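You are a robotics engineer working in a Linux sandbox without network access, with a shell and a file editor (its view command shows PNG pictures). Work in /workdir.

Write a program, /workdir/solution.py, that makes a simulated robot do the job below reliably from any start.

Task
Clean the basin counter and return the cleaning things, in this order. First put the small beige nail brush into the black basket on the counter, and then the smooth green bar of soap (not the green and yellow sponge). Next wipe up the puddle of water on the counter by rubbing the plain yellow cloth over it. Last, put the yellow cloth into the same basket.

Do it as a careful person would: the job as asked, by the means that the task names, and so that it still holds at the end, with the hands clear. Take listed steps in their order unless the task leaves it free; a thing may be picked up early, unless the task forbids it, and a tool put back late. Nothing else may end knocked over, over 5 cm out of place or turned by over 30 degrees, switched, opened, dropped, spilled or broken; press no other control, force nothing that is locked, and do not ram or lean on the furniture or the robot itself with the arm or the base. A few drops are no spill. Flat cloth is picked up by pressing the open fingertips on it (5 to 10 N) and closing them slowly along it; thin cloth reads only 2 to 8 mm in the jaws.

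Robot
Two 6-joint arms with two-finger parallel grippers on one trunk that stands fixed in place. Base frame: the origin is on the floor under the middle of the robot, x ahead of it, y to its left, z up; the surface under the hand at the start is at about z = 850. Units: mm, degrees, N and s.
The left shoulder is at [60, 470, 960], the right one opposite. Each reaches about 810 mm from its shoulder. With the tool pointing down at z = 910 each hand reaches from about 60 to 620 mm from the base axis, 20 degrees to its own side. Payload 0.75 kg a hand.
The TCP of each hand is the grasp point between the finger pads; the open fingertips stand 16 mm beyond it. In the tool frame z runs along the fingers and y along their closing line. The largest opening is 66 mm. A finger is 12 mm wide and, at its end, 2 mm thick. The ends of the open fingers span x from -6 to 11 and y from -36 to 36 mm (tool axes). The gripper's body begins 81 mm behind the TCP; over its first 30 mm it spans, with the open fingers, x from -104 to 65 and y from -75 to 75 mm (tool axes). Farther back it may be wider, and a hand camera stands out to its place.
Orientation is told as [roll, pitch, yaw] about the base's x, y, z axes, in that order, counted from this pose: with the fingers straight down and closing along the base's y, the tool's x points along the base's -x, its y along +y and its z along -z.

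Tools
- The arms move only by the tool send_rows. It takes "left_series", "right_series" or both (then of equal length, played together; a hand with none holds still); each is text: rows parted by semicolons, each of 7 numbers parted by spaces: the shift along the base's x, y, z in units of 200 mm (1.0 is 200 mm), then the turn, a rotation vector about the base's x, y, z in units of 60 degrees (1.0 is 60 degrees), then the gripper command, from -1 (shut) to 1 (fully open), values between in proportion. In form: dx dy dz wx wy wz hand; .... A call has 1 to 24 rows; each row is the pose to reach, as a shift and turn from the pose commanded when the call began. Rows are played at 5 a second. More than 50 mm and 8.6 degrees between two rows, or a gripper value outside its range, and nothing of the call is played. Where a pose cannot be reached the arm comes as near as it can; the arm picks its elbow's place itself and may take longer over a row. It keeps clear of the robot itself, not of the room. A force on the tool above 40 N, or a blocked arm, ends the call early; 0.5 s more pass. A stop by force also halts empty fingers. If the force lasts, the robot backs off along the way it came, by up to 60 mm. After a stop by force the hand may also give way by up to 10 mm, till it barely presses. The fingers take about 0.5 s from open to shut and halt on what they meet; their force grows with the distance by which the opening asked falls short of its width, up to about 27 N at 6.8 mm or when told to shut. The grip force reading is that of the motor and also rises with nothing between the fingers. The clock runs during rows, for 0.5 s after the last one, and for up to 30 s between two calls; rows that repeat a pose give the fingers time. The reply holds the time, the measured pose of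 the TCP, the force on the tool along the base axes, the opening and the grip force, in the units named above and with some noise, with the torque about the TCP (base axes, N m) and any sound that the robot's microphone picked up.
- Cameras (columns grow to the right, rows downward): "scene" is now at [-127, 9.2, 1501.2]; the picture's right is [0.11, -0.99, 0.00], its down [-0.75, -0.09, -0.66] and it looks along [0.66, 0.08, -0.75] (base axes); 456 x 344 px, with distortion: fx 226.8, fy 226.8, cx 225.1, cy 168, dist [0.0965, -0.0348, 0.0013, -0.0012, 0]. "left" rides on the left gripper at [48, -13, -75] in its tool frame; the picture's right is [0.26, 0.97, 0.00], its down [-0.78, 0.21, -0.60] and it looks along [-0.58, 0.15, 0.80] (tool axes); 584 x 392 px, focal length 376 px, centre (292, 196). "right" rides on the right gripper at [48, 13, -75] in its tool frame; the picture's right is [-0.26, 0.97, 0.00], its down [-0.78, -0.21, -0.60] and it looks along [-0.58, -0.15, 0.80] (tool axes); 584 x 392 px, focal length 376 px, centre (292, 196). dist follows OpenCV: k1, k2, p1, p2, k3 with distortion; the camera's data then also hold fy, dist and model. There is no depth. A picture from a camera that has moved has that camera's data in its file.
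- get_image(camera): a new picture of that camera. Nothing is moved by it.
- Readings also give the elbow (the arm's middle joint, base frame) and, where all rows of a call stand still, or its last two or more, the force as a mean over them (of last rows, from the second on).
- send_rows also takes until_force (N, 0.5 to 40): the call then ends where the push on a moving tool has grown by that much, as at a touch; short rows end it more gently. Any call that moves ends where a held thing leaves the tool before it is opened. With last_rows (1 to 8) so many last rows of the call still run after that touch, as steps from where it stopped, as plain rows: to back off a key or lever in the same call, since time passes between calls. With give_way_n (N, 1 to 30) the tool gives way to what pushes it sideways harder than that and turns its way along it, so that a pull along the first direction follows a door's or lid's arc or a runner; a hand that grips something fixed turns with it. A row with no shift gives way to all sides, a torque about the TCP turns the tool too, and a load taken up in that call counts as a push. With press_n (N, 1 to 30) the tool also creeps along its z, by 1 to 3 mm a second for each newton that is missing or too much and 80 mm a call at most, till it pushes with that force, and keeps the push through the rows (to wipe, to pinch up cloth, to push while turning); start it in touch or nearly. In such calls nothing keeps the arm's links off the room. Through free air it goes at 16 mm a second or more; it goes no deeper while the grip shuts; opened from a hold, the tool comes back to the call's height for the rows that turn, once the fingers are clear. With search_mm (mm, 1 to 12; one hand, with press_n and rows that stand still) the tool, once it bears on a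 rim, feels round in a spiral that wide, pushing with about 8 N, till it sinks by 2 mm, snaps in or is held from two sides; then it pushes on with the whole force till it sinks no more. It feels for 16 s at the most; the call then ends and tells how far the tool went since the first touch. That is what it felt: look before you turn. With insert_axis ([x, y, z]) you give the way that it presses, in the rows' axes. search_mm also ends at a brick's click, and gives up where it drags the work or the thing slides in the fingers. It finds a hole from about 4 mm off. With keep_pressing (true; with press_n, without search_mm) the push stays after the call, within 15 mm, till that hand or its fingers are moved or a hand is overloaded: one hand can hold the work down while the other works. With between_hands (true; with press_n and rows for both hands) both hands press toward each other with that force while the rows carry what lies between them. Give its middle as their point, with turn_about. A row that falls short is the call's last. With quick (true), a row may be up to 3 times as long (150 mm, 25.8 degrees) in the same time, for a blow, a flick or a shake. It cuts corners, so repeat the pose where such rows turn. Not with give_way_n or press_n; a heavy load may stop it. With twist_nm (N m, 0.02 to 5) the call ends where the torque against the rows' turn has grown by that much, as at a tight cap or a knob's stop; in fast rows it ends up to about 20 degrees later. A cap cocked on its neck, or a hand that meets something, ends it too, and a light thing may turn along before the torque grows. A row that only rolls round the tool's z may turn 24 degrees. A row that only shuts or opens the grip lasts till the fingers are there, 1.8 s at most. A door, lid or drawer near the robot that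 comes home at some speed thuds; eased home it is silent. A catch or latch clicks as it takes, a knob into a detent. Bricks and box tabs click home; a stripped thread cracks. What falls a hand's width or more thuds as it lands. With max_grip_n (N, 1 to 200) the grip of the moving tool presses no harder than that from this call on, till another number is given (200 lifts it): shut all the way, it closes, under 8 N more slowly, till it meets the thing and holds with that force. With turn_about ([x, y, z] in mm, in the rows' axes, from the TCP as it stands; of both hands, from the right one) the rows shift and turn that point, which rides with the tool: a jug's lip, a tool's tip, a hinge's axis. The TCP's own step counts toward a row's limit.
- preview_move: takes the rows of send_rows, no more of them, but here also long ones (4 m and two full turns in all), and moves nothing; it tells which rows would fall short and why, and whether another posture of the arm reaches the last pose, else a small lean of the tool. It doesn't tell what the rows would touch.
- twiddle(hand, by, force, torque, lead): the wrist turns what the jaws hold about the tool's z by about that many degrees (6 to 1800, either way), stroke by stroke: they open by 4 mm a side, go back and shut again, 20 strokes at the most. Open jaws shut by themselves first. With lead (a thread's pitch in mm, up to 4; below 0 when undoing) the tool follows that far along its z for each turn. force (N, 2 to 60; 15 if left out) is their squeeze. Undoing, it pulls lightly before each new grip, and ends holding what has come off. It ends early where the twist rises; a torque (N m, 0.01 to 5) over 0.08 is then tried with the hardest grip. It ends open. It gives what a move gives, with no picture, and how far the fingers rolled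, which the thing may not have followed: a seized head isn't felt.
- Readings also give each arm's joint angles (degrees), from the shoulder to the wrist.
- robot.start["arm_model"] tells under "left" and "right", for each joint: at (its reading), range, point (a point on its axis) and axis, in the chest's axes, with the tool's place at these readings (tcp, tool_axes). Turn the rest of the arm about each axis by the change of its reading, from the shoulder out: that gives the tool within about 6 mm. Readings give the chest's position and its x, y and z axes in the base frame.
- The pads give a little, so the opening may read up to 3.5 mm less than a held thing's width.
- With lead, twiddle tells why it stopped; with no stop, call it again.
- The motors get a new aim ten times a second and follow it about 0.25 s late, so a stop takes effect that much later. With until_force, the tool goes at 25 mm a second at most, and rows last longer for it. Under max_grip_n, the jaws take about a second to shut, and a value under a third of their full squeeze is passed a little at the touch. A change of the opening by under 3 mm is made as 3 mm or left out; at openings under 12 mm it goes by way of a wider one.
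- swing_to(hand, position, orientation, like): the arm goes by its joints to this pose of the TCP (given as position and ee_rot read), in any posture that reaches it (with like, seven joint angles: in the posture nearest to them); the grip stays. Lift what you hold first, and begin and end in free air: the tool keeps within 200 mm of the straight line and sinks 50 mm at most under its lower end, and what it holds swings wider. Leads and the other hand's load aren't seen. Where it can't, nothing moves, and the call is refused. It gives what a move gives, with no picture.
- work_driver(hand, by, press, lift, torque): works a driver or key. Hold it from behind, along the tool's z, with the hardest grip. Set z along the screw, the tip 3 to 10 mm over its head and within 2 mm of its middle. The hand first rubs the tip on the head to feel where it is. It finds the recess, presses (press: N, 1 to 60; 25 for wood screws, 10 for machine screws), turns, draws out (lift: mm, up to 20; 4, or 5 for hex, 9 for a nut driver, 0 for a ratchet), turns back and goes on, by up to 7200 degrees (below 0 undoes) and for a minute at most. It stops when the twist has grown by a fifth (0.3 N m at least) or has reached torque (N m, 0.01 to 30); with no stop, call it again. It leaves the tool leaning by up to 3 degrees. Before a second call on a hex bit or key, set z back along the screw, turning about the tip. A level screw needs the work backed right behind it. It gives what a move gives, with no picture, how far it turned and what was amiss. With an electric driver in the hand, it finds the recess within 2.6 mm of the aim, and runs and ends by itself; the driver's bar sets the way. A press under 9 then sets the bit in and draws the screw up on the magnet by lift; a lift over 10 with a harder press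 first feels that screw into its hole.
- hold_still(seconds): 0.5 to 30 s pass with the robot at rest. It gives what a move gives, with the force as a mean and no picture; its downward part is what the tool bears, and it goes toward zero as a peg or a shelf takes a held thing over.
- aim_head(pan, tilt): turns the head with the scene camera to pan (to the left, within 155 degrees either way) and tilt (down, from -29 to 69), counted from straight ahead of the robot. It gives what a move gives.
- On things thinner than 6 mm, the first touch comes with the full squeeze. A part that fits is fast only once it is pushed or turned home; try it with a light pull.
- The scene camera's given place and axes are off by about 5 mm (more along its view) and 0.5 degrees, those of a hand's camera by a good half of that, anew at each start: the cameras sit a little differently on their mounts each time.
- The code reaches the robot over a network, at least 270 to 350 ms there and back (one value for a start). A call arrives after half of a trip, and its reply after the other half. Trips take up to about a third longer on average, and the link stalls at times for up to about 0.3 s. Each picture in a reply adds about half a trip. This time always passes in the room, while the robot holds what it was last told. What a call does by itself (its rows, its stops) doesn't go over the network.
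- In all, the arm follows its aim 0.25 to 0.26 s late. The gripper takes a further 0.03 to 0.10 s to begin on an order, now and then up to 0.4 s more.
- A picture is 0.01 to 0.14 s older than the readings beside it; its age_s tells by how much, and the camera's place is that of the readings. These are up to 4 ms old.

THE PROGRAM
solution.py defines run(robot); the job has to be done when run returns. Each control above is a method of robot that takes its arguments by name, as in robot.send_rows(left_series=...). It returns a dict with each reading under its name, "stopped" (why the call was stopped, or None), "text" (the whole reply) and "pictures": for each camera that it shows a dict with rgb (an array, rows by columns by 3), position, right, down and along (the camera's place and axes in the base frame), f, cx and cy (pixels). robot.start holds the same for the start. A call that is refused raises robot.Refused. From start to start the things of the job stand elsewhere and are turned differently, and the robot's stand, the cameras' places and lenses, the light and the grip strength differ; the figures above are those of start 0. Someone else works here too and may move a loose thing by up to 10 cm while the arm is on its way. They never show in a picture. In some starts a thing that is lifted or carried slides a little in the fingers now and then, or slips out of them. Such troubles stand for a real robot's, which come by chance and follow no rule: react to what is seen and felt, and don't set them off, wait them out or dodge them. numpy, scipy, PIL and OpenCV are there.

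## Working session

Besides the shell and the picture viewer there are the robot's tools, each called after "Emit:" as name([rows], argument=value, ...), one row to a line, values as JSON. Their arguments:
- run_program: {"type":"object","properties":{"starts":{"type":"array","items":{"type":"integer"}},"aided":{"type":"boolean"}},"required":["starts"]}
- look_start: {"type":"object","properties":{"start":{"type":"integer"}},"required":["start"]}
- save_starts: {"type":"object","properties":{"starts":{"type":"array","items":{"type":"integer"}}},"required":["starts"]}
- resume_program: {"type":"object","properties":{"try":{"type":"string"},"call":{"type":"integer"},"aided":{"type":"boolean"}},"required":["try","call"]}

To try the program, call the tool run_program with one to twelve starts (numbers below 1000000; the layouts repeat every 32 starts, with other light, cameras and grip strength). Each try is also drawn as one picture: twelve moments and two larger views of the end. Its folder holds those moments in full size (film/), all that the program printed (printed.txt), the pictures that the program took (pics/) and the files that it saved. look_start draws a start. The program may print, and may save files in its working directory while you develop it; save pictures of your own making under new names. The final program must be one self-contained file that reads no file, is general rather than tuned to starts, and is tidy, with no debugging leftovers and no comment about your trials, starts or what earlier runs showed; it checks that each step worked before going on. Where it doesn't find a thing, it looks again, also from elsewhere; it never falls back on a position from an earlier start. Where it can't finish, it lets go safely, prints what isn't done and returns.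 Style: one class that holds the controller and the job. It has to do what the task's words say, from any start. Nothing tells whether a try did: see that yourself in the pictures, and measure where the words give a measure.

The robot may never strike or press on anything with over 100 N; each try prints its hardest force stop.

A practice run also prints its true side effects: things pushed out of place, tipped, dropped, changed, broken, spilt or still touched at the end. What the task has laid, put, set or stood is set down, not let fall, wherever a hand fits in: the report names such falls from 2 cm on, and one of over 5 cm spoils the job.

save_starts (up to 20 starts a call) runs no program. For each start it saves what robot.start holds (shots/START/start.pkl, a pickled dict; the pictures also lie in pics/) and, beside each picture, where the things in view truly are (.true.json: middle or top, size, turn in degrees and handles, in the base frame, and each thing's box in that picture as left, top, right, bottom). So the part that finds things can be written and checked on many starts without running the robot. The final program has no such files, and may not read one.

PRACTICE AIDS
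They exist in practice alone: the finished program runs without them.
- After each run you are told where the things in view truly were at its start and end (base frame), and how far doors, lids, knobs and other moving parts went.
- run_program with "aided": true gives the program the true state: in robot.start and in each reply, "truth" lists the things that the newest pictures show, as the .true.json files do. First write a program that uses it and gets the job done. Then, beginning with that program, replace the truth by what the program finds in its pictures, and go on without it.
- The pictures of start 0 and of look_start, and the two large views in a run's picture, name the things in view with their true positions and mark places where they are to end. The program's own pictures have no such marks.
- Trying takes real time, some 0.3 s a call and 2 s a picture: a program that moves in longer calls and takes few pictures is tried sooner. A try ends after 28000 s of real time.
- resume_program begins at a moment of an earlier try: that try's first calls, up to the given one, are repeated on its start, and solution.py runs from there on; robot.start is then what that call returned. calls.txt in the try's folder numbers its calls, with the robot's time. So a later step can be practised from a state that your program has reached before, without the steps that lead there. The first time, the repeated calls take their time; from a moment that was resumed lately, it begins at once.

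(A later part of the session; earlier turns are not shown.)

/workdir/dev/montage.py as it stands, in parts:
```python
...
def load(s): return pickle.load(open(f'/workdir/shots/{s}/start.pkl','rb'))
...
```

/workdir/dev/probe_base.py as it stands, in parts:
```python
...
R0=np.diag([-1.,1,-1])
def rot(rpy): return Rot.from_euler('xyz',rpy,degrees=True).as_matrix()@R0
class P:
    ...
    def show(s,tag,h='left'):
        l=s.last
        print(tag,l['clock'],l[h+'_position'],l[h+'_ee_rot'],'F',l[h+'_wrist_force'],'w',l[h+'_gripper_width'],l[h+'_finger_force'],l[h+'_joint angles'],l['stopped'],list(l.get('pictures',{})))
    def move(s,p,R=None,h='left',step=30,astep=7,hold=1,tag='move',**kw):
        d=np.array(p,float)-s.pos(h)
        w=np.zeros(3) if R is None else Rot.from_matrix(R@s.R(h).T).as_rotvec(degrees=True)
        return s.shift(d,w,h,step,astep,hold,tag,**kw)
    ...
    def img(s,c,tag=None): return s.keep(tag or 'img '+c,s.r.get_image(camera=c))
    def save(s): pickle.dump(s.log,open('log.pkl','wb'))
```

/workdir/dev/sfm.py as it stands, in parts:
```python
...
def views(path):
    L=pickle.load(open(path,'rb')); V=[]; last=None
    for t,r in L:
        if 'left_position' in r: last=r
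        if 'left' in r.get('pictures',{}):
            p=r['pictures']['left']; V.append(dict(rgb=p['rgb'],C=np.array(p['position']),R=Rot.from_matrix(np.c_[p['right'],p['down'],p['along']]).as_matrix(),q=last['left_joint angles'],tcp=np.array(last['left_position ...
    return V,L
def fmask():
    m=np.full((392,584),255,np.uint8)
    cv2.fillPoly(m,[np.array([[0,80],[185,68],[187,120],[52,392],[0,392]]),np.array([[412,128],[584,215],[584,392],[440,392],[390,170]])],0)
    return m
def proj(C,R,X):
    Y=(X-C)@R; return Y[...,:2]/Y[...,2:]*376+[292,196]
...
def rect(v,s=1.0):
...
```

View /workdir/dev/m1.png

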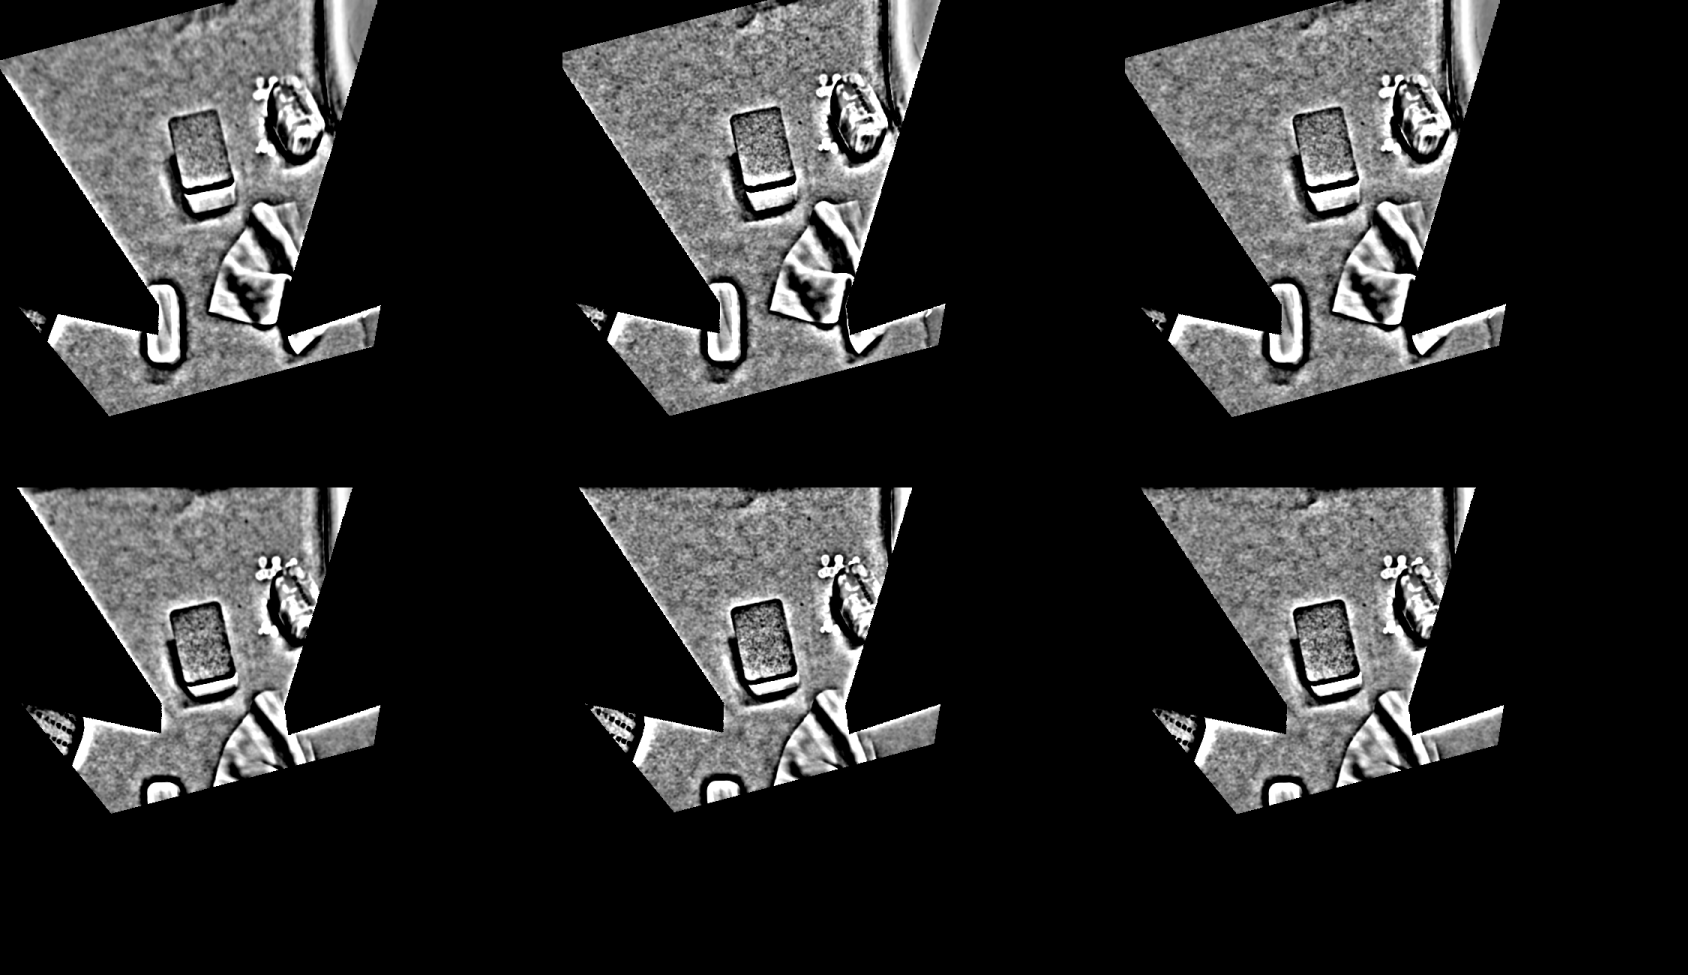

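```bash
cd /workdir; cat > dev/ba.py <<'E'
import sys; sys.path.insert(0,'dev')
from sfm import *
def counter_mask(v):
    f=cv2.GaussianBlur(v['rgb'].astype(np.float32),(0,0),1.5)+4
    a=np.log(f[...,0]/f[...,1]); b=np.log(f[...,2]/f[...,1]); l=np.log(f[...,1])
    m=fmask()>0
    ok=(abs(a-np.median(a[m]))<.1)&(abs(b-np.median(b[m]))<.12)&(abs(l-np.median(l[m]))<.45)&m
    return cv2.erode(ok.astype(np.uint8),np.ones((7,7)))
def rect2(v):
    _,_,H=rect(v)
    g=np.log(v['rgb'].astype(np.float32).sum(2)+20)
    W=lambda x,f:cv2.warpPerspective(x,H,(750,650),flags=f|cv2.WARP_INVERSE_MAP)
    o=W(g,cv2.INTER_LINEAR); m=W(counter_mask(v),cv2.INTER_NEAREST).astype(np.float32)
    B=lambda s:cv2.GaussianBlur(o*m,(0,0),s)/(cv2.GaussianBlur(m,(0,0),s)+1e-6)
    return np.clip((B(1.0)-B(5))*m,-.03,.03),m,H
def pairs(V):
    Rr=[rect2(v) for v in V]; M=[]
    h=20;S=25
    for i in range(len(V)):
      for j in range(i+1,len(V)):
        got=[]
        for y in range(h+S,650-h-S,30):
          for x in range(h+S,750-h-S,30):
            if Rr[i][1][y-h:y+h+1,x-h:x+h+1].mean()<.98 or Rr[j][1][y-h:y+h+1,x-h:x+h+1].mean()<.9: continue
            c=cv2.matchTemplate(Rr[j][0][y-h-S:y+h+S+1,x-h-S:x+h+S+1],Rr[i][0][y-h:y+h+1,x-h:x+h+1],cv2.TM_CCOEFF_NORMED)
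            _,mx,_,(u,w)=cv2.minMaxLoc(c)
            if mx<.55 or min(u,w)==0 or max(u,w)==2*S: continue
            du=.5*(c[w,u-1]-c[w,u+1])/(c[w,u-1]-2*mx+c[w,u+1]); dw=.5*(c[w-1,u]-c[w+1,u])/(c[w-1,u]-2*mx+c[w+1,u])
            a=Rr[i][2]@[x,y,1]; b=Rr[j][2]@[x+u-S+du,y+w-S+dw,1]
            got.append((i,j,*(a[:2]/a[2]+.5),*(b[:2]/b[2]+.5)))
        if len(got)>=4: M+=got
    return np.array(M)
def brush_c(v):
    f=cv2.GaussianBlur(v['rgb'].astype(np.float32),(0,0),.7)+4
    a=np.log(f[...,0]/f[...,1]); b=np.log(f[...,2]/f[...,1])
    return a,b
if __name__=='__main__':
  for s in sys.argv[1:]:
    V,L=views(s+'/log.pkl'); M=pairs(V); n=len(V)
    I=M[:,0].astype(int);J=M[:,1].astype(int)
    C0=np.array([v['C'] for v in V]);R0=np.array([v['R'] for v in V]); T0=np.array([v['tcp'] for v in V])
    def pose(x):
        x=x.reshape(n,6); dR=Rot.from_rotvec(x[:,3:],degrees=True).as_matrix()
        return T0+x[:,:3]+np.einsum('nij,nj->ni',dR,C0-T0),dR@R0
    def hit(C,R,uv):
        d=np.einsum('nij,nj->ni',R,np.c_[(uv-[292,196])/376,np.ones(len(uv))]); return (C+d*((850-C[:,2])/d[:,2])[:,None])[:,:2]
    def res(x):
        C,R=pose(x); return np.r_[(hit(C[I],R[I],M[:,2:4])-hit(C[J],R[J],M[:,4:6])).ravel()/.3,(x.reshape(n,6)/[10,10,10,5,5,5]).ravel(),x.reshape(n,6)[:,2].mean()*100]
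    r0=res(np.zeros(6*n))[:2*len(M)]*.3
    o=least_squares(res,np.zeros(6*n),loss='soft_l1'); o=least_squares(res,o.x,loss='cauchy')
    print(s,len(M),'before',np.median(abs(r0)),'after',np.median(abs(o.fun[:2*len(M)]))*.3)
    X=o.x.reshape(n,6)
    for k,v in enumerate(V): print(k,v['tcp'].round(),np.round(v['e']),X[k],((I==k)|(J==k)).sum(),v['F'])
    pickle.dump((X,M),open(s+'/ba.pkl','wb'))
E
time python3 dev/ba.py runs/004_start0 runs/004_start32 runs/004_start64
```

```text
runs/004_start0 5115 before 3.5372314453126994 after 0.09431249550658549
0 [ 254.  333. 1184.] [ 0.  0. -0.] [ 1.9 -0.9 -2.2 -0.5 -1.3 -0.5] 846 [0.5, -0.3, 1.2]
1 [ 298.  330. 1123.] [-0. -0.  0.] [ 1.5 -0.6 -1.  -0.4 -1.3 -0.6] 779 [2.7, -3.2, 8.3]
2 [ 301.  330. 1037.] [0. 0. 0.] [ 1.4 -0.6  0.8 -0.3 -1.4 -0.7] 656 [4.3, -4.1, 7.9]
3 [ 258.  253. 1038.] [ 0.  0. -0.] [ 1.6 -1.3  0.6 -0.8 -1.2 -0.7] 295 [-6.9, 10.1, -8.2]
4 [ 340.  249. 1040.] [-0.  0.  0.] [ 0.6  0.   0.4 -0.5 -1.3 -0.7] 399 [-13.9, 8.4, -9.3]
5 [ 420.  250. 1039.] [-0.  0.  0.] [-0.5  0.8  0.1 -0.3 -1.3 -0.7] 391 [-17.5, 9.3, -9.4]
6 [ 424.  327. 1034.] [ 0.  1. -0.] [-0.3  0.4  0.2 -0.1 -1.4 -0.8] 521 [17.0, -7.5, 6.5]
7 [ 495.  332. 1025.] [-0. -1.  0.] [-1.8  0.9  0.4  0.  -1.4 -0.7] 437 [-19.7, 5.9, -8.8]
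8 [499. 283. 979.] [0. 0. 0.] [-1.9  1.1  0.8 -0.2 -1.4 -0.7] 314 [-18.4, 8.3, -5.0]
9 [560. 278. 979.] [ -0. -15.  -0.] [-3.7  1.   2.1  0.1 -1.4 -0.9] 161 [-20.3, 7.6, -4.1]
10 [ 486.  299. 1038.] [ 2. -1. 40.] [-1.3  1.   0.  -0.1 -1.4 -0.7] 475 [0.3, -0.9, -7.2]
11 [ 482.  300. 1053.] [-0. -2. 80.] [-1.4  1.8 -0.2 -0.1 -1.4 -0.7] 244 [6.6, -2.7, -2.3]
12 [ 477.  300. 1056.] [-2.  2.  1.] [-1.2  1.1 -0.3 -0.1 -1.4 -0.6] 453 [-7.2, 1.7, -5.5]
13 [ 481.  301. 1056.] [ -1.  -0. -40.] [-1.9 -0.1 -0.5  0.  -1.4 -0.6] 57 [9.1, -3.6, 8.9]
14 [ 480.  300. 1048.] [ -1.  -0. -80.] [-2.9  0.4 -0.7 -0.1 -1.6 -0.6] 48 [13.0, -4.8, 9.0]
15 [ 402.  299. 1047.] [  0.   1. -40.] [-0.5 -0.6  0.  -0.1 -1.4 -0.7] 122 [16.9, -7.5, 6.3]
16 [ 348.  300. 1059.] [ 1. 18. -0.] [ 1.3 -0.1 -2.4 -0.4 -1.4 -0.5] 210 [-3.2, 0.6, -0.7]
17 [ 351.  299. 1045.] [  0. -13.   0.] [-0.7 -0.8  1.6 -0.3 -1.3 -1. ] 464 [12.8, -7.4, 6.4]
18 [ 346.  302. 1053.] [15. -1. -0.] [ 0.7 -1.7 -0.7 -0.5 -1.1 -1. ] 710 [-12.3, 10.1, -9.3]
19 [ 354.  298. 1046.] [-14.   1.   0.] [ 0.7  1.4  0.4 -0.1 -1.6 -0.4] 329 [13.7, -7.5, 6.3]
20 [ 298.  380. 1003.] [-1.  0. -0.] [ 1.7 -0.4  1.2 -0.  -1.4 -0.8] 434 [11.4, -5.3, 5.2]
21 [ 252.  379. 1003.] [-0. -1.  0.] [ 2.4 -1.1  1.2 -0.2 -1.4 -0.8] 319 [12.0, -3.9, 4.9]
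22 [296. 204. 997.] [ 0. -0. -0.] [ 1.  -0.5  1.  -0.8 -1.2 -0.8] 57 [-7.8, 11.5, -6.9]
23 [ 304.  325. 1113.] [1. 1. 0.] [ 1.6 -0.6 -0.8 -0.4 -1.4 -0.6] 751 [-0.7, -0.5, -10.7]
24 [ 299.  333. 1189.] [-1. -1. -0.] [ 1.3 -0.5 -2.1 -0.4 -1.4 -0.5] 758 [-11.0, 5.0, -15.2]
runs/004_start32 4911 before 2.757934570312557 after 0.06271290245877026
0 [ 267.  357. 1184.] [0. 0. 0.] [ 1.3 -0.8 -1.2 -0.4 -1.3 -0.1] 828 [-0.4, 0.2, 0.1]
1 [ 299.  330. 1122.] [-0. -0.  0.] [ 1.2 -0.5 -0.4 -0.4 -1.3 -0.2] 773 [5.1, -1.4, 8.9]
2 [ 301.  329. 1042.] [0. 0. 0.] [ 1.1 -0.6  0.2 -0.4 -1.4 -0.4] 681 [4.5, -3.8, 8.0]
3 [ 258.  253. 1036.] [ 1.  0. -0.] [ 0.8 -1.4  0.3 -0.9 -1.2 -0.4] 257 [-8.2, 9.6, -6.8]
4 [ 339.  249. 1039.] [-0. -0.  0.] [ 0.5 -0.6  0.2 -0.6 -1.3 -0.3] 386 [-12.0, 8.1, -7.6]
5 [ 419.  249. 1039.] [-0.  0. -0.] [-0.4  0.4 -0.2 -0.4 -1.3 -0.3] 369 [-16.2, 9.6, -8.3]
6 [ 425.  328. 1032.] [0. 1. 0.] [-0.3  0.1 -0.1 -0.1 -1.4 -0.4] 512 [18.2, -7.9, 5.4]
7 [ 496.  334. 1026.] [-0. -1. -0.] [-1.2  0.7  0.2  0.  -1.4 -0.3] 418 [-17.8, 3.9, -6.3]
8 [500. 282. 980.] [0. 0. 0.] [-1.2  0.8  0.7 -0.2 -1.4 -0.3] 277 [-20.1, 8.7, -5.5]
9 [559. 279. 978.] [  0. -15.  -0.] [-2.8  0.6  1.6 -0.1 -1.3 -0.5] 152 [-16.0, 7.0, -2.6]
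10 [ 484.  298. 1037.] [ 2. -0. 40.] [ 0.   0.7 -0.2 -0.2 -1.4 -0.3] 450 [-1.5, -0.4, -9.1]
11 [ 482.  300. 1051.] [ 0. -2. 80.] [ 0.5  1.7  0.  -0.2 -1.5 -0.3] 225 [6.6, -2.3, -3.0]
12 [ 478.  300. 1059.] [-2.  2.  0.] [-0.9  0.8 -0.4 -0.1 -1.4 -0.2] 432 [-12.6, 3.0, -10.6]
13 [ 481.  300. 1056.] [ -1.  -0. -40.] [-2.   0.8 -0.3 -0.1 -1.4 -0.2] 58 [11.6, -4.2, 8.9]
14 [ 481.  300. 1046.] [ -1.  -0. -80.] [-3.1  1.7 -0.3 -0.  -1.5 -0.2] 42 [13.6, -5.5, 7.6]
15 [ 400.  299. 1047.] [  0.   1. -41.] [-1.   0.2  0.2 -0.2 -1.4 -0.3] 105 [17.5, -7.5, 6.3]
16 [ 347.  300. 1060.] [ 1. 18.  0.] [ 0.9 -0.1 -2.  -0.4 -1.4 -0.1] 198 [-5.2, 2.1, -1.3]
17 [ 352.  300. 1044.] [  1. -14.   0.] [-0.4 -1.   1.2 -0.4 -1.3 -0.6] 442 [12.3, -8.3, 6.2]
18 [ 348.  302. 1054.] [14. -1. -0.] [ 0.3 -1.4 -0.9 -0.6 -1.2 -0.6] 675 [-11.6, 9.1, -8.2]
19 [ 354.  298. 1046.] [-14.   1.   0.] [ 0.8  0.9  0.6 -0.1 -1.5 -0. ] 300 [13.2, -6.4, 7.3]
20 [ 298.  379. 1004.] [-1. -0. -0.] [ 1.2 -0.1  0.9 -0.1 -1.4 -0.4] 427 [10.8, -6.0, 5.7]
21 [ 252.  382. 1001.] [-0. -1. -0.] [ 1.9 -0.6  1.  -0.3 -1.4 -0.5] 288 [11.5, -3.5, 3.9]
22 [296. 202. 999.] [ 0. -0.  0.] [ 0.5 -0.9  0.9 -0.9 -1.1 -0.4] 57 [-9.7, 11.8, -7.5]
23 [ 303.  328. 1113.] [ 1.  1. -0.] [ 1.  -0.5 -0.6 -0.4 -1.4 -0.2] 741 [-1.7, -0.6, -10.4]
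24 [ 298.  330. 1188.] [-1. -1.  0.] [ 1.  -0.8 -1.4 -0.4 -1.3 -0.1] 729 [-10.2, 7.3, -15.2]
runs/004_start64 5089 before 2.919143676757841 after 0.06462686191369471
0 [ 272.  318. 1184.] [0. 0. 0.] [ 0.3 -0.7 -0.4 -0.7 -1.5 -0.1] 827 [-0.6, 0.3, 0.1]
1 [ 301.  328. 1118.] [ 0.  1. -0.] [ 0.4 -0.3 -0.3 -0.5 -1.5 -0.2] 805 [10.3, -6.4, 9.4]
2 [ 300.  332. 1040.] [0. 0. 0.] [ 0.5 -0.3  0.3 -0.5 -1.6 -0.4] 692 [12.2, -6.0, 7.6]
3 [ 255.  255. 1042.] [-0. -0. -0.] [ 0.1 -1.7  0.4 -0.9 -1.3 -0.4] 372 [-7.7, 10.7, -6.6]
4 [ 340.  247. 1039.] [-0. -0.  0.] [ 0.3 -0.9  0.1 -0.7 -1.5 -0.4] 401 [-11.4, 9.4, -8.6]
5 [ 420.  250. 1039.] [-0.  0.  0.] [ 0.1 -0.3  0.  -0.5 -1.5 -0.3] 394 [-16.6, 8.5, -10.0]
6 [ 424.  327. 1033.] [0. 1. 0.] [ 0.4  0.7 -0.1 -0.2 -1.6 -0.4] 526 [16.8, -7.3, 7.1]
7 [ 496.  331. 1026.] [-0. -1. -0.] [ 0.   0.8 -0.1 -0.1 -1.6 -0.3] 386 [-20.3, 5.8, -9.3]
8 [499. 283. 980.] [ 0.  0. -0.] [-0.1  0.8  0.  -0.3 -1.6 -0.4] 282 [-15.6, 7.5, -3.5]
9 [558. 279. 978.] [  0. -14.  -0.] [-0.6  0.3  1.6 -0.2 -1.6 -0.5] 169 [-18.6, 9.2, -3.5]
10 [ 486.  297. 1035.] [ 2. -0. 40.] [ 0.5  2.  -0.5 -0.2 -1.7 -0.3] 465 [-3.1, 0.5, -10.2]
11 [ 481.  301. 1053.] [-0. -2. 80.] [ 0.3  3.6 -0.1 -0.1 -1.6 -0.3] 226 [11.7, -3.7, 0.5]
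12 [ 477.  301. 1062.] [-2.  2.  0.] [ 0.1  0.7 -0.1 -0.2 -1.6 -0.2] 435 [-14.4, 4.9, -8.9]
13 [ 481.  301. 1055.] [ -1.  -0. -40.] [-1.5 -0.  -0.  -0.3 -1.5 -0.2] 72 [4.4, -0.5, 6.4]
14 [ 480.  299. 1048.] [ -0.  -0. -80.] [-3.2 -0.4 -0.1 -0.1 -1.5 -0.2] 50 [6.9, -2.9, 5.5]
15 [ 402.  301. 1043.] [  0.   2. -40.] [-1.  -0.7 -0.2 -0.4 -1.5 -0.4] 118 [17.8, -7.6, 7.3]
16 [ 348.  299. 1059.] [ 1. 18. -0.] [ 0.1  0.1 -2.2 -0.5 -1.5 -0.1] 204 [-5.7, 3.4, -1.6]
17 [ 351.  300. 1046.] [  0. -14.   0.] [-0.  -0.8  1.5 -0.5 -1.5 -0.6] 454 [13.2, -7.4, 6.2]
18 [ 347.  302. 1053.] [14. -1. -0.] [ 0.3 -0.7 -0.8 -0.7 -1.4 -0.7] 701 [-11.6, 10.7, -8.9]
19 [ 354.  298. 1046.] [-14.   1.   0.] [ 0.6  0.6  0.5 -0.2 -1.6 -0. ] 305 [13.7, -7.0, 6.1]
20 [ 299.  380. 1003.] [-1. -0. -1.] [ 0.6  0.5  0.4 -0.2 -1.6 -0.4] 436 [11.9, -4.2, 4.1]
21 [ 251.  380. 1002.] [-0. -0.  0.] [ 0.9 -0.1  0.4 -0.3 -1.6 -0.4] 282 [11.8, -4.1, 3.1]
22 [296. 204. 999.] [ 0. -0.  0.] [-0.1 -1.9  0.3 -1.  -1.3 -0.4] 60 [-10.2, 11.9, -6.5]
23 [ 303.  325. 1114.] [ 1.  1. -0.] [ 0.5 -0.6 -0.4 -0.5 -1.5 -0.3] 761 [-2.2, -1.0, -10.6]
24 [ 298.  333. 1188.] [-1. -1.  0.] [ 0.3 -0.3 -0.3 -0.5 -1.5 -0.1] 755 [-11.1, 5.0, -15.2]
real	0m29.370s
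user	0m50.765s
sys	0m0.519s
```

```bash
cd /workdir; cat > dev/chk.py <<'E'
import sys,json; sys.path.insert(0,'dev')
from sfm import *
for s in range(40):
    st=pickle.load(open(f'shots/{s}/start.pkl','rb')); p=st['pictures']['left']
    C=p['position'];R=np.c_[p['right'],p['down'],p['along']]
    out=[]
    for t in json.load(open(f'shots/{s}/pics/000_left.true.json'))['things']:
        if t['name'] in('nail brush','bar of soap') and 'box' in t:
            y=np.radians(t['yaw']);Rz=Rot.from_euler('z',y).as_matrix()
            X=np.array([[a,b,c] for a in(-.5,.5) for b in (-.5,.5) for c in(-.5,.5)])*t['size']@Rz.T+t['centre']
            uv=proj(C,R,X); b=np.r_[uv.min(0),uv.max(0)]; d=np.array(t['box'])-b
            out.append((t['name'][:4],((d[:2]+d[2:])/2).round(1).tolist()))
    print(s,out)
E
python3 dev/chk.py
```

```text
0 [('nail', [7.7, -5.1]), ('bar ', [11.1, -8.9])]
1 [('nail', [26.8, -3.9]), ('bar ', [25.5, -14.6])]
2 [('nail', [-17.5, 5.0]), ('bar ', [-19.2, -1.1])]
3 [('nail', [-6.2, 24.1]), ('bar ', [-18.9, -9.4])]
4 [('nail', [-11.6, 2.3]), ('bar ', [-22.6, -7.0])]
5 [('nail', [-3.4, -12.9]), ('bar ', [5.4, -8.9])]
6 [('nail', [14.6, 10.3]), ('bar ', [18.2, 13.6])]
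7 [('nail', [-11.4, 0.1]), ('bar ', [3.9, 7.4])]
8 [('nail', [22.6, 47.6])]
9 [('nail', [-15.3, 13.0]), ('bar ', [-18.1, 2.9])]
10 [('nail', [9.1, 20.9]), ('bar ', [0.9, 3.7])]
11 [('bar ', [32.9, 9.9])]
12 [('nail', [-17.5, -5.9]), ('bar ', [-16.2, -8.1])]
13 [('nail', [19.9, 16.9]), ('bar ', [23.4, 12.3])]
14 [('nail', [9.9, 3.2]), ('bar ', [33.9, 8.1])]
15 [('bar ', [-4.1, -6.2])]
16 [('nail', [-20.0, -36.8]), ('bar ', [-19.0, -29.6])]
17 [('nail', [1.3, 42.6]), ('bar ', [0.9, -0.2])]
18 [('nail', [-0.0, 16.0]), ('bar ', [8.8, -5.3])]
19 [('nail', [-17.6, -15.5]), ('bar ', [-23.0, -13.1])]
20 [('nail', [19.9, -8.6]), ('bar ', [26.7, 4.1])]
21 [('nail', [15.1, -6.2]), ('bar ', [23.5, -12.0])]
22 [('nail', [8.0, -9.5]), ('bar ', [12.3, -18.4])]
23 [('nail', [-14.4, -11.1])]
24 [('nail', [-1.4, 22.4]), ('bar ', [-2.2, 15.0])]
25 [('nail', [16.1, 3.3]), ('bar ', [13.7, -6.3])]
26 [('nail', [12.1, -4.6])]
27 [('nail', [35.2, 16.4]), ('bar ', [18.4, -2.8])]
28 [('nail', [4.6, 3.2]), ('bar ', [11.4, 3.0])]
29 [('nail', [-4.0, -5.9]), ('bar ', [-6.1, -15.3])]
30 [('nail', [-5.9, -8.5]), ('bar ', [-9.0, -20.3])]
31 [('bar ', [-18.3, -43.9])]
32 [('nail', [7.2, -3.6]), ('bar ', [9.7, -8.4])]
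33 [('nail', [28.7, -7.5]), ('bar ', [32.6, -15.2])]
34 [('nail', [-15.2, 0.2])]
35 [('nail', [-10.4, 18.5]), ('bar ', [-24.1, -9.3])]
36 [('nail', [-11.9, 5.3]), ('bar ', [-21.7, -5.9])]
37 [('nail', [0.2, -13.4]), ('bar ', [6.2, -10.6])]
38 [('nail', [12.1, 8.6]), ('bar ', [18.4, 9.8])]
39 [('nail', [-6.6, 0.9]), ('bar ', [6.2, 5.2])]
```

```bash
cd /workdir; sed -i 's/^        print(tag,l\[/        print(file=open("moves.txt","a"),*(tag,l[/; s/list(l.get(.pictures.,{})))$/list(l.get("pictures",{}))))/' dev/probe_base.py; grep -n "moves.txt" dev/probe_base.py; cat dev/probe_base.py > solution.py; cat >> solution.py <<'E'
def run(robot):
    p=P(robot)
    try:
        poses=[([300,330,1120],[0,0,0]),([300,330,1040],[0,0,0]),([260,250,1040],[0,0,0]),([340,250,1040],[0,0,0]),([420,250,1040],[0,0,0]),([420,330,1040],[0,0,0]),
         ([500,330,1020],[0,0,0]),([500,280,980],[0,0,0]),([560,280,980],[0,-15,0]),([480,300,1050],[0,0,40]),([480,300,1050],[0,0,80]),([480,300,1050],[0,0,0]),([480,300,1050],[0,0,-40]),([480,300,1050],[0,0,-80]),
         ([400,300,1050],[0,0,-40]),([350,300,1050],[0,20,0]),([350,300,1050],[0,-15,0]),([350,300,1050],[15,0,0]),([350,300,1050],[-15,0,0]),([300,380,1000],[0,0,0]),([250,380,1000],[0,0,0]),([300,200,1000],[0,0,0]),([300,330,1120],[0,0,0]),([300,330,1180],[0,0,0])]
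        for P_,e in poses:
            p.move(P_,rot(e)); p.img('left')
        p.img('scene')
    finally: p.save()
E
```

```text
16:        print(file=open("moves.txt","a"),*(tag,l['clock'],l[h+'_position'],l[h+'_ee_rot'],'F',l[h+'_wrist_force'],'w',l[h+'_gripper_width'],l[h+'_finger_force'],l[h+'_joint angles'],l['stopped'],list(l.get("pictures",{}))))
```

Emit:
run_program(starts=[31,16,1,19], aided=true)

```text
start 31: the program ran to its end; ended at 63 s after 49 calls; force stops 0; side effects: none; picture: runs/005_start31/film.png
truly, at the start (base frame, mm): nail brush middle [236.0, 422.0, 867.0], turned 76.0 degrees; cleaning basket top [449.0, 683.0, 854.0], turned -24.0 degrees; bar of soap middle [552.0, 261.0, 865.0], turned 56.0 degrees; yellow duster middle [367.0, 268.0, 865.0], its own corners [[311.0, 261.0, 851.0], [378.0, 270.0, 851.0], [495.0, 247.0, 852.0], [342.0, 368.0, 852.0]], 42% lying open; cleaning basket middle [449.0, 683.0, 923.0], turned -24.0 degrees; sponge middle [530.0, 370.0, 866.0]; checked cloth middle [332.0, 750.0, 870.0], its own corners [[436.0, 810.0, 870.0], [339.0, 626.0, 855.0], [313.0, 659.0, 857.0], [416.0, 827.0, 905.0]], 44% lying open
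truly, at the end (base frame, mm): nail brush middle [236.0, 422.0, 867.0], turned 76.0 degrees; bar of soap middle [552.0, 261.0, 865.0], turned 56.0 degrees; yellow duster middle [367.0, 268.0, 865.0], its own corners [[311.0, 261.0, 851.0], [378.0, 270.0, 851.0], [495.0, 247.0, 852.0], [342.0, 368.0, 852.0]], 42% lying open; cleaning basket middle [449.0, 683.0, 923.0], turned -24.0 degrees; sponge middle [530.0, 370.0, 866.0]
truly, parts that move: top left drawer slides from 0 (shut) to 420 (open) mm: 0 at the start, 0 to 0 on the way, 0 at the end; mirror light switch turns from 8 (shut) to -8 (open) degrees: -8 at the start, -8 to -8 on the way, -8 at the end; fan switch turns from 8 (shut) to -8 (open) degrees: 8 at the start, 8 to 8 on the way, 8 at the end; room light switch turns from 8 (shut) to -8 (open) degrees: -8 at the start, -8 to -8 on the way, -8 at the end

start 16: the program ran to its end; ended at 61 s after 49 calls; force stops 0; side effects: none; picture: runs/005_start16/film.png
truly, at the start (base frame, mm): nail brush middle [420.0, 554.0, 867.0], turned -104.0 degrees; bar of soap middle [672.0, 289.0, 865.0], turned -172.0 degrees; yellow duster middle [417.0, 318.0, 865.0], its own corners [[361.0, 311.0, 851.0], [428.0, 320.0, 851.0], [545.0, 297.0, 852.0], [392.0, 418.0, 852.0]], 42% lying open; cleaning basket middle [490.0, 763.0, 923.0], turned -176.0 degrees
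truly, at the end (base frame, mm): nail brush middle [420.0, 554.0, 867.0], turned -104.0 degrees; cleaning basket top [490.0, 763.0, 854.0], turned -176.0 degrees; bar of soap middle [672.0, 289.0, 865.0], turned -172.0 degrees; yellow duster middle [417.0, 318.0, 865.0], its own corners [[361.0, 311.0, 851.0], [428.0, 320.0, 851.0], [545.0, 297.0, 852.0], [392.0, 418.0, 852.0]], 42% lying open; cleaning basket middle [490.0, 763.0, 923.0], turned -176.0 degrees; sponge middle [580.0, 420.0, 866.0]
truly, parts that move: fan switch turns from 8 (shut) to -8 (open) degrees: 8 at the start, 8 to 8 on the way, 8 at the end; top left drawer slides from 0 (shut) to 420 (open) mm: 0 at the start, 0 to 0 on the way, 0 at the end

start 1: the program ran to its end; ended at 61 s after 49 calls; force stops 0; side effects: none; picture: runs/005_start1/film.png
truly, at the start (base frame, mm): nail brush middle [335.0, 462.0, 867.0], turned 151.0 degrees; cleaning basket top [418.0, 663.0, 854.0], turned 177.0 degrees; bar of soap middle [584.0, 293.0, 865.0], turned -134.0 degrees; yellow duster middle [367.0, 318.0, 865.0], its own corners [[311.0, 311.0, 851.0], [378.0, 320.0, 851.0], [495.0, 297.0, 852.0], [342.0, 418.0, 852.0]], 42% lying open; cleaning basket middle [418.0, 663.0, 923.0], turned 177.0 degrees; sponge middle [530.0, 420.0, 866.0]
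truly, at the end (base frame, mm): nail brush middle [335.0, 462.0, 867.0], turned 151.0 degrees; cleaning basket top [418.0, 663.0, 854.0], turned 177.0 degrees; bar of soap middle [584.0, 293.0, 865.0], turned -134.0 degrees; yellow duster middle [367.0, 318.0, 865.0], its own corners [[311.0, 311.0, 851.0], [378.0, 320.0, 851.0], [495.0, 297.0, 852.0], [342.0, 418.0, 852.0]], 42% lying open; cleaning basket middle [418.0, 663.0, 923.0], turned 177.0 degrees; sponge middle [530.0, 420.0, 866.0]
truly, parts that move: glass spray trigger turns from 0 (shut) to 20 (open) degrees: -0 at the start, -0 to -0 on the way, -0 at the end; fan switch turns from 8 (shut) to -8 (open) degrees: 8 at the start, 8 to 8 on the way, 8 at the end; mirror light switch turns from 8 (shut) to -8 (open) degrees: -8 at the start, -8 to -8 on the way, -8 at the end; room light switch turns from 8 (shut) to -8 (open) degrees: -8 at the start, -8 to -8 on the way, -8 at the end; basin tap turns from 0 (shut) to 90 (open) degrees: 0 at the start, 0 to 0 on the way, 0 at the end; top left drawer slides from 0 (shut) to 420 (open) mm: 0 at the start, 0 to 0 on the way, 0 at the end

start 19: the program ran to its end; ended at 59 s after 49 calls; force stops 0; side effects: none; picture: runs/005_start19/film.png
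truly, at the start (base frame, mm): nail brush middle [359.0, 392.0, 867.0], turned -50.0 degrees; bar of soap middle [582.0, 243.0, 865.0], turned 51.0 degrees; yellow duster middle [417.0, 267.0, 865.0], its own corners [[362.0, 262.0, 851.0], [428.0, 270.0, 851.0], [545.0, 247.0, 852.0], [391.0, 364.0, 851.0]], 41% lying open; cleaning basket middle [401.0, 641.0, 923.0], turned 162.0 degrees; sponge middle [580.0, 370.0, 866.0]
truly, at the end (base frame, mm): nail brush middle [359.0, 392.0, 867.0], turned -50.0 degrees; bar of soap middle [582.0, 243.0, 865.0], turned 51.0 degrees; yellow duster middle [417.0, 267.0, 865.0], its own corners [[362.0, 262.0, 851.0], [428.0, 270.0, 851.0], [545.0, 247.0, 852.0], [391.0, 364.0, 851.0]], 41% lying open; cleaning basket middle [401.0, 641.0, 923.0], turned 162.0 degrees; sponge middle [580.0, 370.0, 866.0]
truly, parts that move: top left drawer slides from 0 (shut) to 420 (open) mm: 0 at the start, 0 to 0 on the way, 0 at the end; fan switch turns from 8 (shut) to -8 (open) degrees: 8 at the start, 8 to 8 on the way, 8 at the end; mirror light switch turns from 8 (shut) to -8 (open) degrees: -8 at the start, -8 to -8 on the way, -8 at the end
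```

```bash
cd /workdir; cat > dev/ba2.py <<'E'
import sys; sys.path.insert(0,'dev')
from ba import *
import copy
def hit(C,R,uv,z=850):
    d=np.einsum('nij,nj->ni',R,np.c_[(uv-[292,196])/376,np.ones(len(uv))]); return (C+d*((z-C[:,2])/d[:,2])[:,None])[:,:2]
for s in sys.argv[1:]:
    V,L=views(s+'/log.pkl'); n=len(V)
    C0=np.array([v['C'] for v in V]);R0=np.array([v['R'] for v in V]); T0=np.array([v['tcp'] for v in V])
    def pose(x):
        x=x.reshape(n,6); dR=Rot.from_rotvec(x[:,3:],degrees=True).as_matrix()
        return T0+x[:,:3]+np.einsum('nij,nj->ni',dR,C0-T0),dR@R0
    x=np.zeros(6*n)
    for it in range(2):
        C,R=pose(x); W=[dict(v,C=c,R=r) for v,c,r in zip(V,C,R)]
        M=pairs(W); I=M[:,0].astype(int);J=M[:,1].astype(int)
        def res(x):
            C,R=pose(x); X=x.reshape(n,6); return np.r_[(hit(C[I],R[I],M[:,2:4])-hit(C[J],R[J],M[:,4:6])).ravel()/.3,(X/[10,10,10,5,5,5]).ravel(),((X[:,3:]-X[:,3:].mean(0))/2).ravel(),X[:,2].mean()*100]
        r0=res(x)[:2*len(M)]*.3
        o=least_squares(res,x,loss='soft_l1',max_nfev=30); o=least_squares(res,o.x,loss='cauchy',max_nfev=30); x=o.x
    print(s,len(M),'before',np.median(abs(r0)),'after',np.median(abs(o.fun[:2*len(M)]))*.3)
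    X=o.x.reshape(n,6)
    pickle.dump((X,M),open(s+'/ba.pkl','wb'))
    for k,v in enumerate(V):
        if k in (0,2,3,5,8,9,11,14,16,17,18,19,21,22): print(k,v['tcp'].round(),np.round(v['e']),X[k],((I==k)|(J==k)).sum())
E
OMP_NUM_THREADS=1 python3 dev/ba2.py runs/005_start31 runs/005_start16 > dev/a.txt & OMP_NUM_THREADS=1 python3 dev/ba2.py runs/005_start1 runs/005_start19 > dev/b.txt; wait; cat dev/a.txt dev/b.txt
```

```text
runs/005_start31 4862 before 0.13971328735351562 after 0.13004294017099483
0 [ 326.  499. 1185.] [ 0.  0. -0.] [11.8  3.4 -0.4 -0.6 -0.9  1. ] 238
2 [ 301.  330. 1040.] [0. 0. 0.] [ 0.8  3.5  0.  -1.3 -0.4  1.3] 590
3 [ 258.  254. 1035.] [ 1.  0. -0.] [-3.8  5.7  0.3 -1.4 -0.   1.3] 249
5 [ 419.  249. 1038.] [-0.  0.  0.] [-3.6 -2.4  0.1 -1.3 -0.3  1.3] 462
8 [502. 283. 982.] [-0. -0.  0.] [-1.9 -6.8  0.4 -1.2 -0.4  1.4] 394
9 [558. 279. 976.] [  0. -14.  -0.] [-2.4 -9.3  0.7 -2.3 -0.2  1.2] 274
11 [ 482.  300. 1054.] [-0. -2. 80.] [-0.5 -9.8 -0.7 -1.  -0.9  1.1] 174
14 [ 480.  299. 1046.] [ -1.  -1. -80.] [ 2.7 -3.6 -0.3 -1.  -0.4  1.3] 40
16 [ 346.  300. 1060.] [ 1. 18. -0.] [-0.3  1.6  0.2  0.  -0.5  1.3] 127
17 [ 352.  300. 1043.] [  0. -14.   0.] [-1.2  0.6 -0.3 -2.3 -0.3  1.1] 470
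18 [ 346.  301. 1055.] [14. -1. -0.] [-1.4  1.2 -0.8 -1.4 -1.3  1. ] 658
19 [ 354.  298. 1044.] [-14.   1.   0.] [-0.3  1.3  0.3 -1.1  0.5  1.4] 404
21 [ 252.  382. 1003.] [-0. -1.  0.] [ 4.   5.7 -0.2 -1.2 -0.6  1.3] 414
22 [ 298.  204. 1001.] [ 0. -1. -0.] [-6.5  3.6  0.6 -1.4  0.1  1.4] 69
runs/005_start16 6313 before 0.06990051269514197 after 0.052230738393916454
0 [ 260.  328. 1184.] [0. 0. 0.] [ 1.2 -1.9  0.8  5.2 -4.2  2.4] 910
2 [ 301.  330. 1038.] [0. 0. 0.] [ 1.1  1.3  0.   6.  -4.  -0.9] 694
3 [ 257.  253. 1036.] [0. 0. 0.] [ 4.8 -3.4 -0.9  4.7 -5.4 -0.9] 542
5 [ 421.  249. 1040.] [-0. -0.  0.] [ 0.8 -1.  -1.   6.1 -4.  -0.2] 477
8 [500. 283. 980.] [0. 0. 0.] [-1.5  0.3 -0.6  6.5 -3.2 -0.8] 335
9 [559. 278. 978.] [ -0. -15.   0.] [-1.3 -2.1  1.6  6.4 -3.1 -0.8] 151
11 [ 483.  300. 1054.] [-0. -2. 80.] [ 0.9 -0.7  0.5  6.6 -3.1  0.5] 272
14 [ 480.  300. 1048.] [ -0.  -0. -80.] [-2.   2.8  0.3  6.6 -3.   0.4] 191
16 [ 347.  300. 1060.] [ 1. 18. -0.] [-1.3  0.6 -3.   6.5 -3.6 -0.3] 333
17 [ 351.  299. 1043.] [  0. -14.   0.] [ 2.1 -2.3  2.9  5.6 -4.4 -0.9] 530
18 [ 347.  302. 1054.] [14. -1.  0.] [ 2.7 -2.   4.3  5.6 -4.7 -0.6] 714
19 [ 353.  299. 1046.] [-14.   1.   0.] [-2.5  1.4 -4.9  6.5 -3.1 -0.7] 489
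21 [ 252.  382. 1002.] [-0. -1.  0.] [-0.1  3.4  0.6  6.3 -3.5 -1.4] 667
22 [296. 204. 998.] [ 0. -0.  0.] [ 4.3 -4.6 -1.5  4.6 -5.3 -1.6] 441
runs/005_start1 3912 before 0.07381439208998586 after 0.06255296415761791
0 [ 266.  407. 1185.] [ 0.  0. -0.] [ 5.   2.5 -1.4 -3.5 -2.7 -1.1] 524
2 [ 301.  330. 1040.] [ 0.  0. -0.] [ 0.7 -0.4  0.3 -4.2 -1.7  0.4] 452
3 [ 257.  252. 1035.] [ 1.  0. -0.] [-4.6 -0.7  0.4 -4.5 -0.3  0.4] 151
5 [ 421.  249. 1040.] [-0.  0.  0.] [-1.7 -0.3  0.2 -4.2 -1.5  0.2] 320
8 [501. 283. 982.] [-0. -0. -0.] [-0.5 -0.1  0.4 -3.9 -2.2  0.5] 244
9 [558. 281. 977.] [  0. -14.  -0.] [-1.6 -0.2  2.2 -4.1 -2.1  0.2] 147
11 [ 481.  299. 1050.] [ 0. -2. 80.] [-0.5 -0.2 -0.8 -4.  -2.3 -0.1] 58
14 [ 480.  300. 1050.] [ -1.  -1. -80.] [-0.5  0.1 -1.  -4.1 -2.6  0.1] 59
16 [ 348.  300. 1062.] [ 1. 18. -0.] [ 0.9  0.3 -2.5 -4.  -1.9  0.6] 82
17 [ 351.  300. 1042.] [  0. -13.   0.] [-2.  -0.7  1.7 -4.5 -1.3 -0.1] 460
18 [ 347.  301. 1054.] [14. -1. -0.] [-2.1 -1.1 -4.2 -4.4 -1.1 -0.5] 478
19 [ 353.  298. 1045.] [-14.   1.   0.] [ 2.5  1.9  3.4 -3.8 -2.   1.2] 391
21 [ 252.  381. 1002.] [-0. -1. -0.] [ 2.8  0.4  1.  -4.  -2.1  0.5] 279
22 [ 296.  205. 1000.] [ 0. -0.  0.] [-5.4 -0.7  0.9 -4.5 -0.2  0.7] 99
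runs/005_start19 6447 before 0.08705902099617903 after 0.07930517177328512
0 [ 285.  307. 1184.] [ 0.  0. -0.] [-1.1 -0.2  3.2  3.7 -1.6  1.5] 881
2 [ 300.  331. 1040.] [ 0. -0.  0.] [-0.8  3.4 -0.4  4.1 -1.5 -0.4] 848
3 [ 258.  255. 1042.] [-0. -1.  0.] [-0.1  0.7 -1.1  3.6 -2.6 -0.4] 718
5 [ 419.  249. 1039.] [-0.  0. -0.] [ 0.4 -1.9 -0.8  4.1 -1.5 -0. ] 508
8 [502. 284. 983.] [-0. -1.  0.] [ 1.3 -2.6 -1.5  4.2 -0.9 -0.3] 438
9 [557. 281. 976.] [  0. -14.   0.] [ 3.5 -4.6 -0.7  3.8 -0.8 -0.3] 300
11 [ 482.  300. 1052.] [ 0. -2. 80.] [ 1.  -2.6 -0.   4.4 -1.1  0.3] 188
14 [ 480.  300. 1047.] [ -0.  -0. -80.] [ 0.6  0.1 -0.   3.8 -0.7  0.2] 97
16 [ 348.  299. 1060.] [ 1. 18. -0.] [-2.8  0.9 -0.7  4.6 -1.2 -0.2] 232
17 [ 351.  300. 1045.] [  0. -13.   0.] [ 1.6  0.1  0.9  3.6 -1.8 -0.4] 650
18 [ 348.  302. 1055.] [14. -1. -0.] [ 1.2  1.1  3.4  3.9 -2.2 -0.1] 823
19 [ 353.  298. 1045.] [-14.   1.   0.] [-2.8  0.1 -3.8  4.2 -0.6 -0.5] 413
21 [ 253.  382. 1001.] [-0. -1. -0.] [-1.9  6.6 -0.9  4.1 -1.1 -0.8] 357
22 [ 298.  202. 1000.] [ 0. -0.  0.] [-0.6 -1.5 -2.3  3.6 -2.5 -0.8] 172
```

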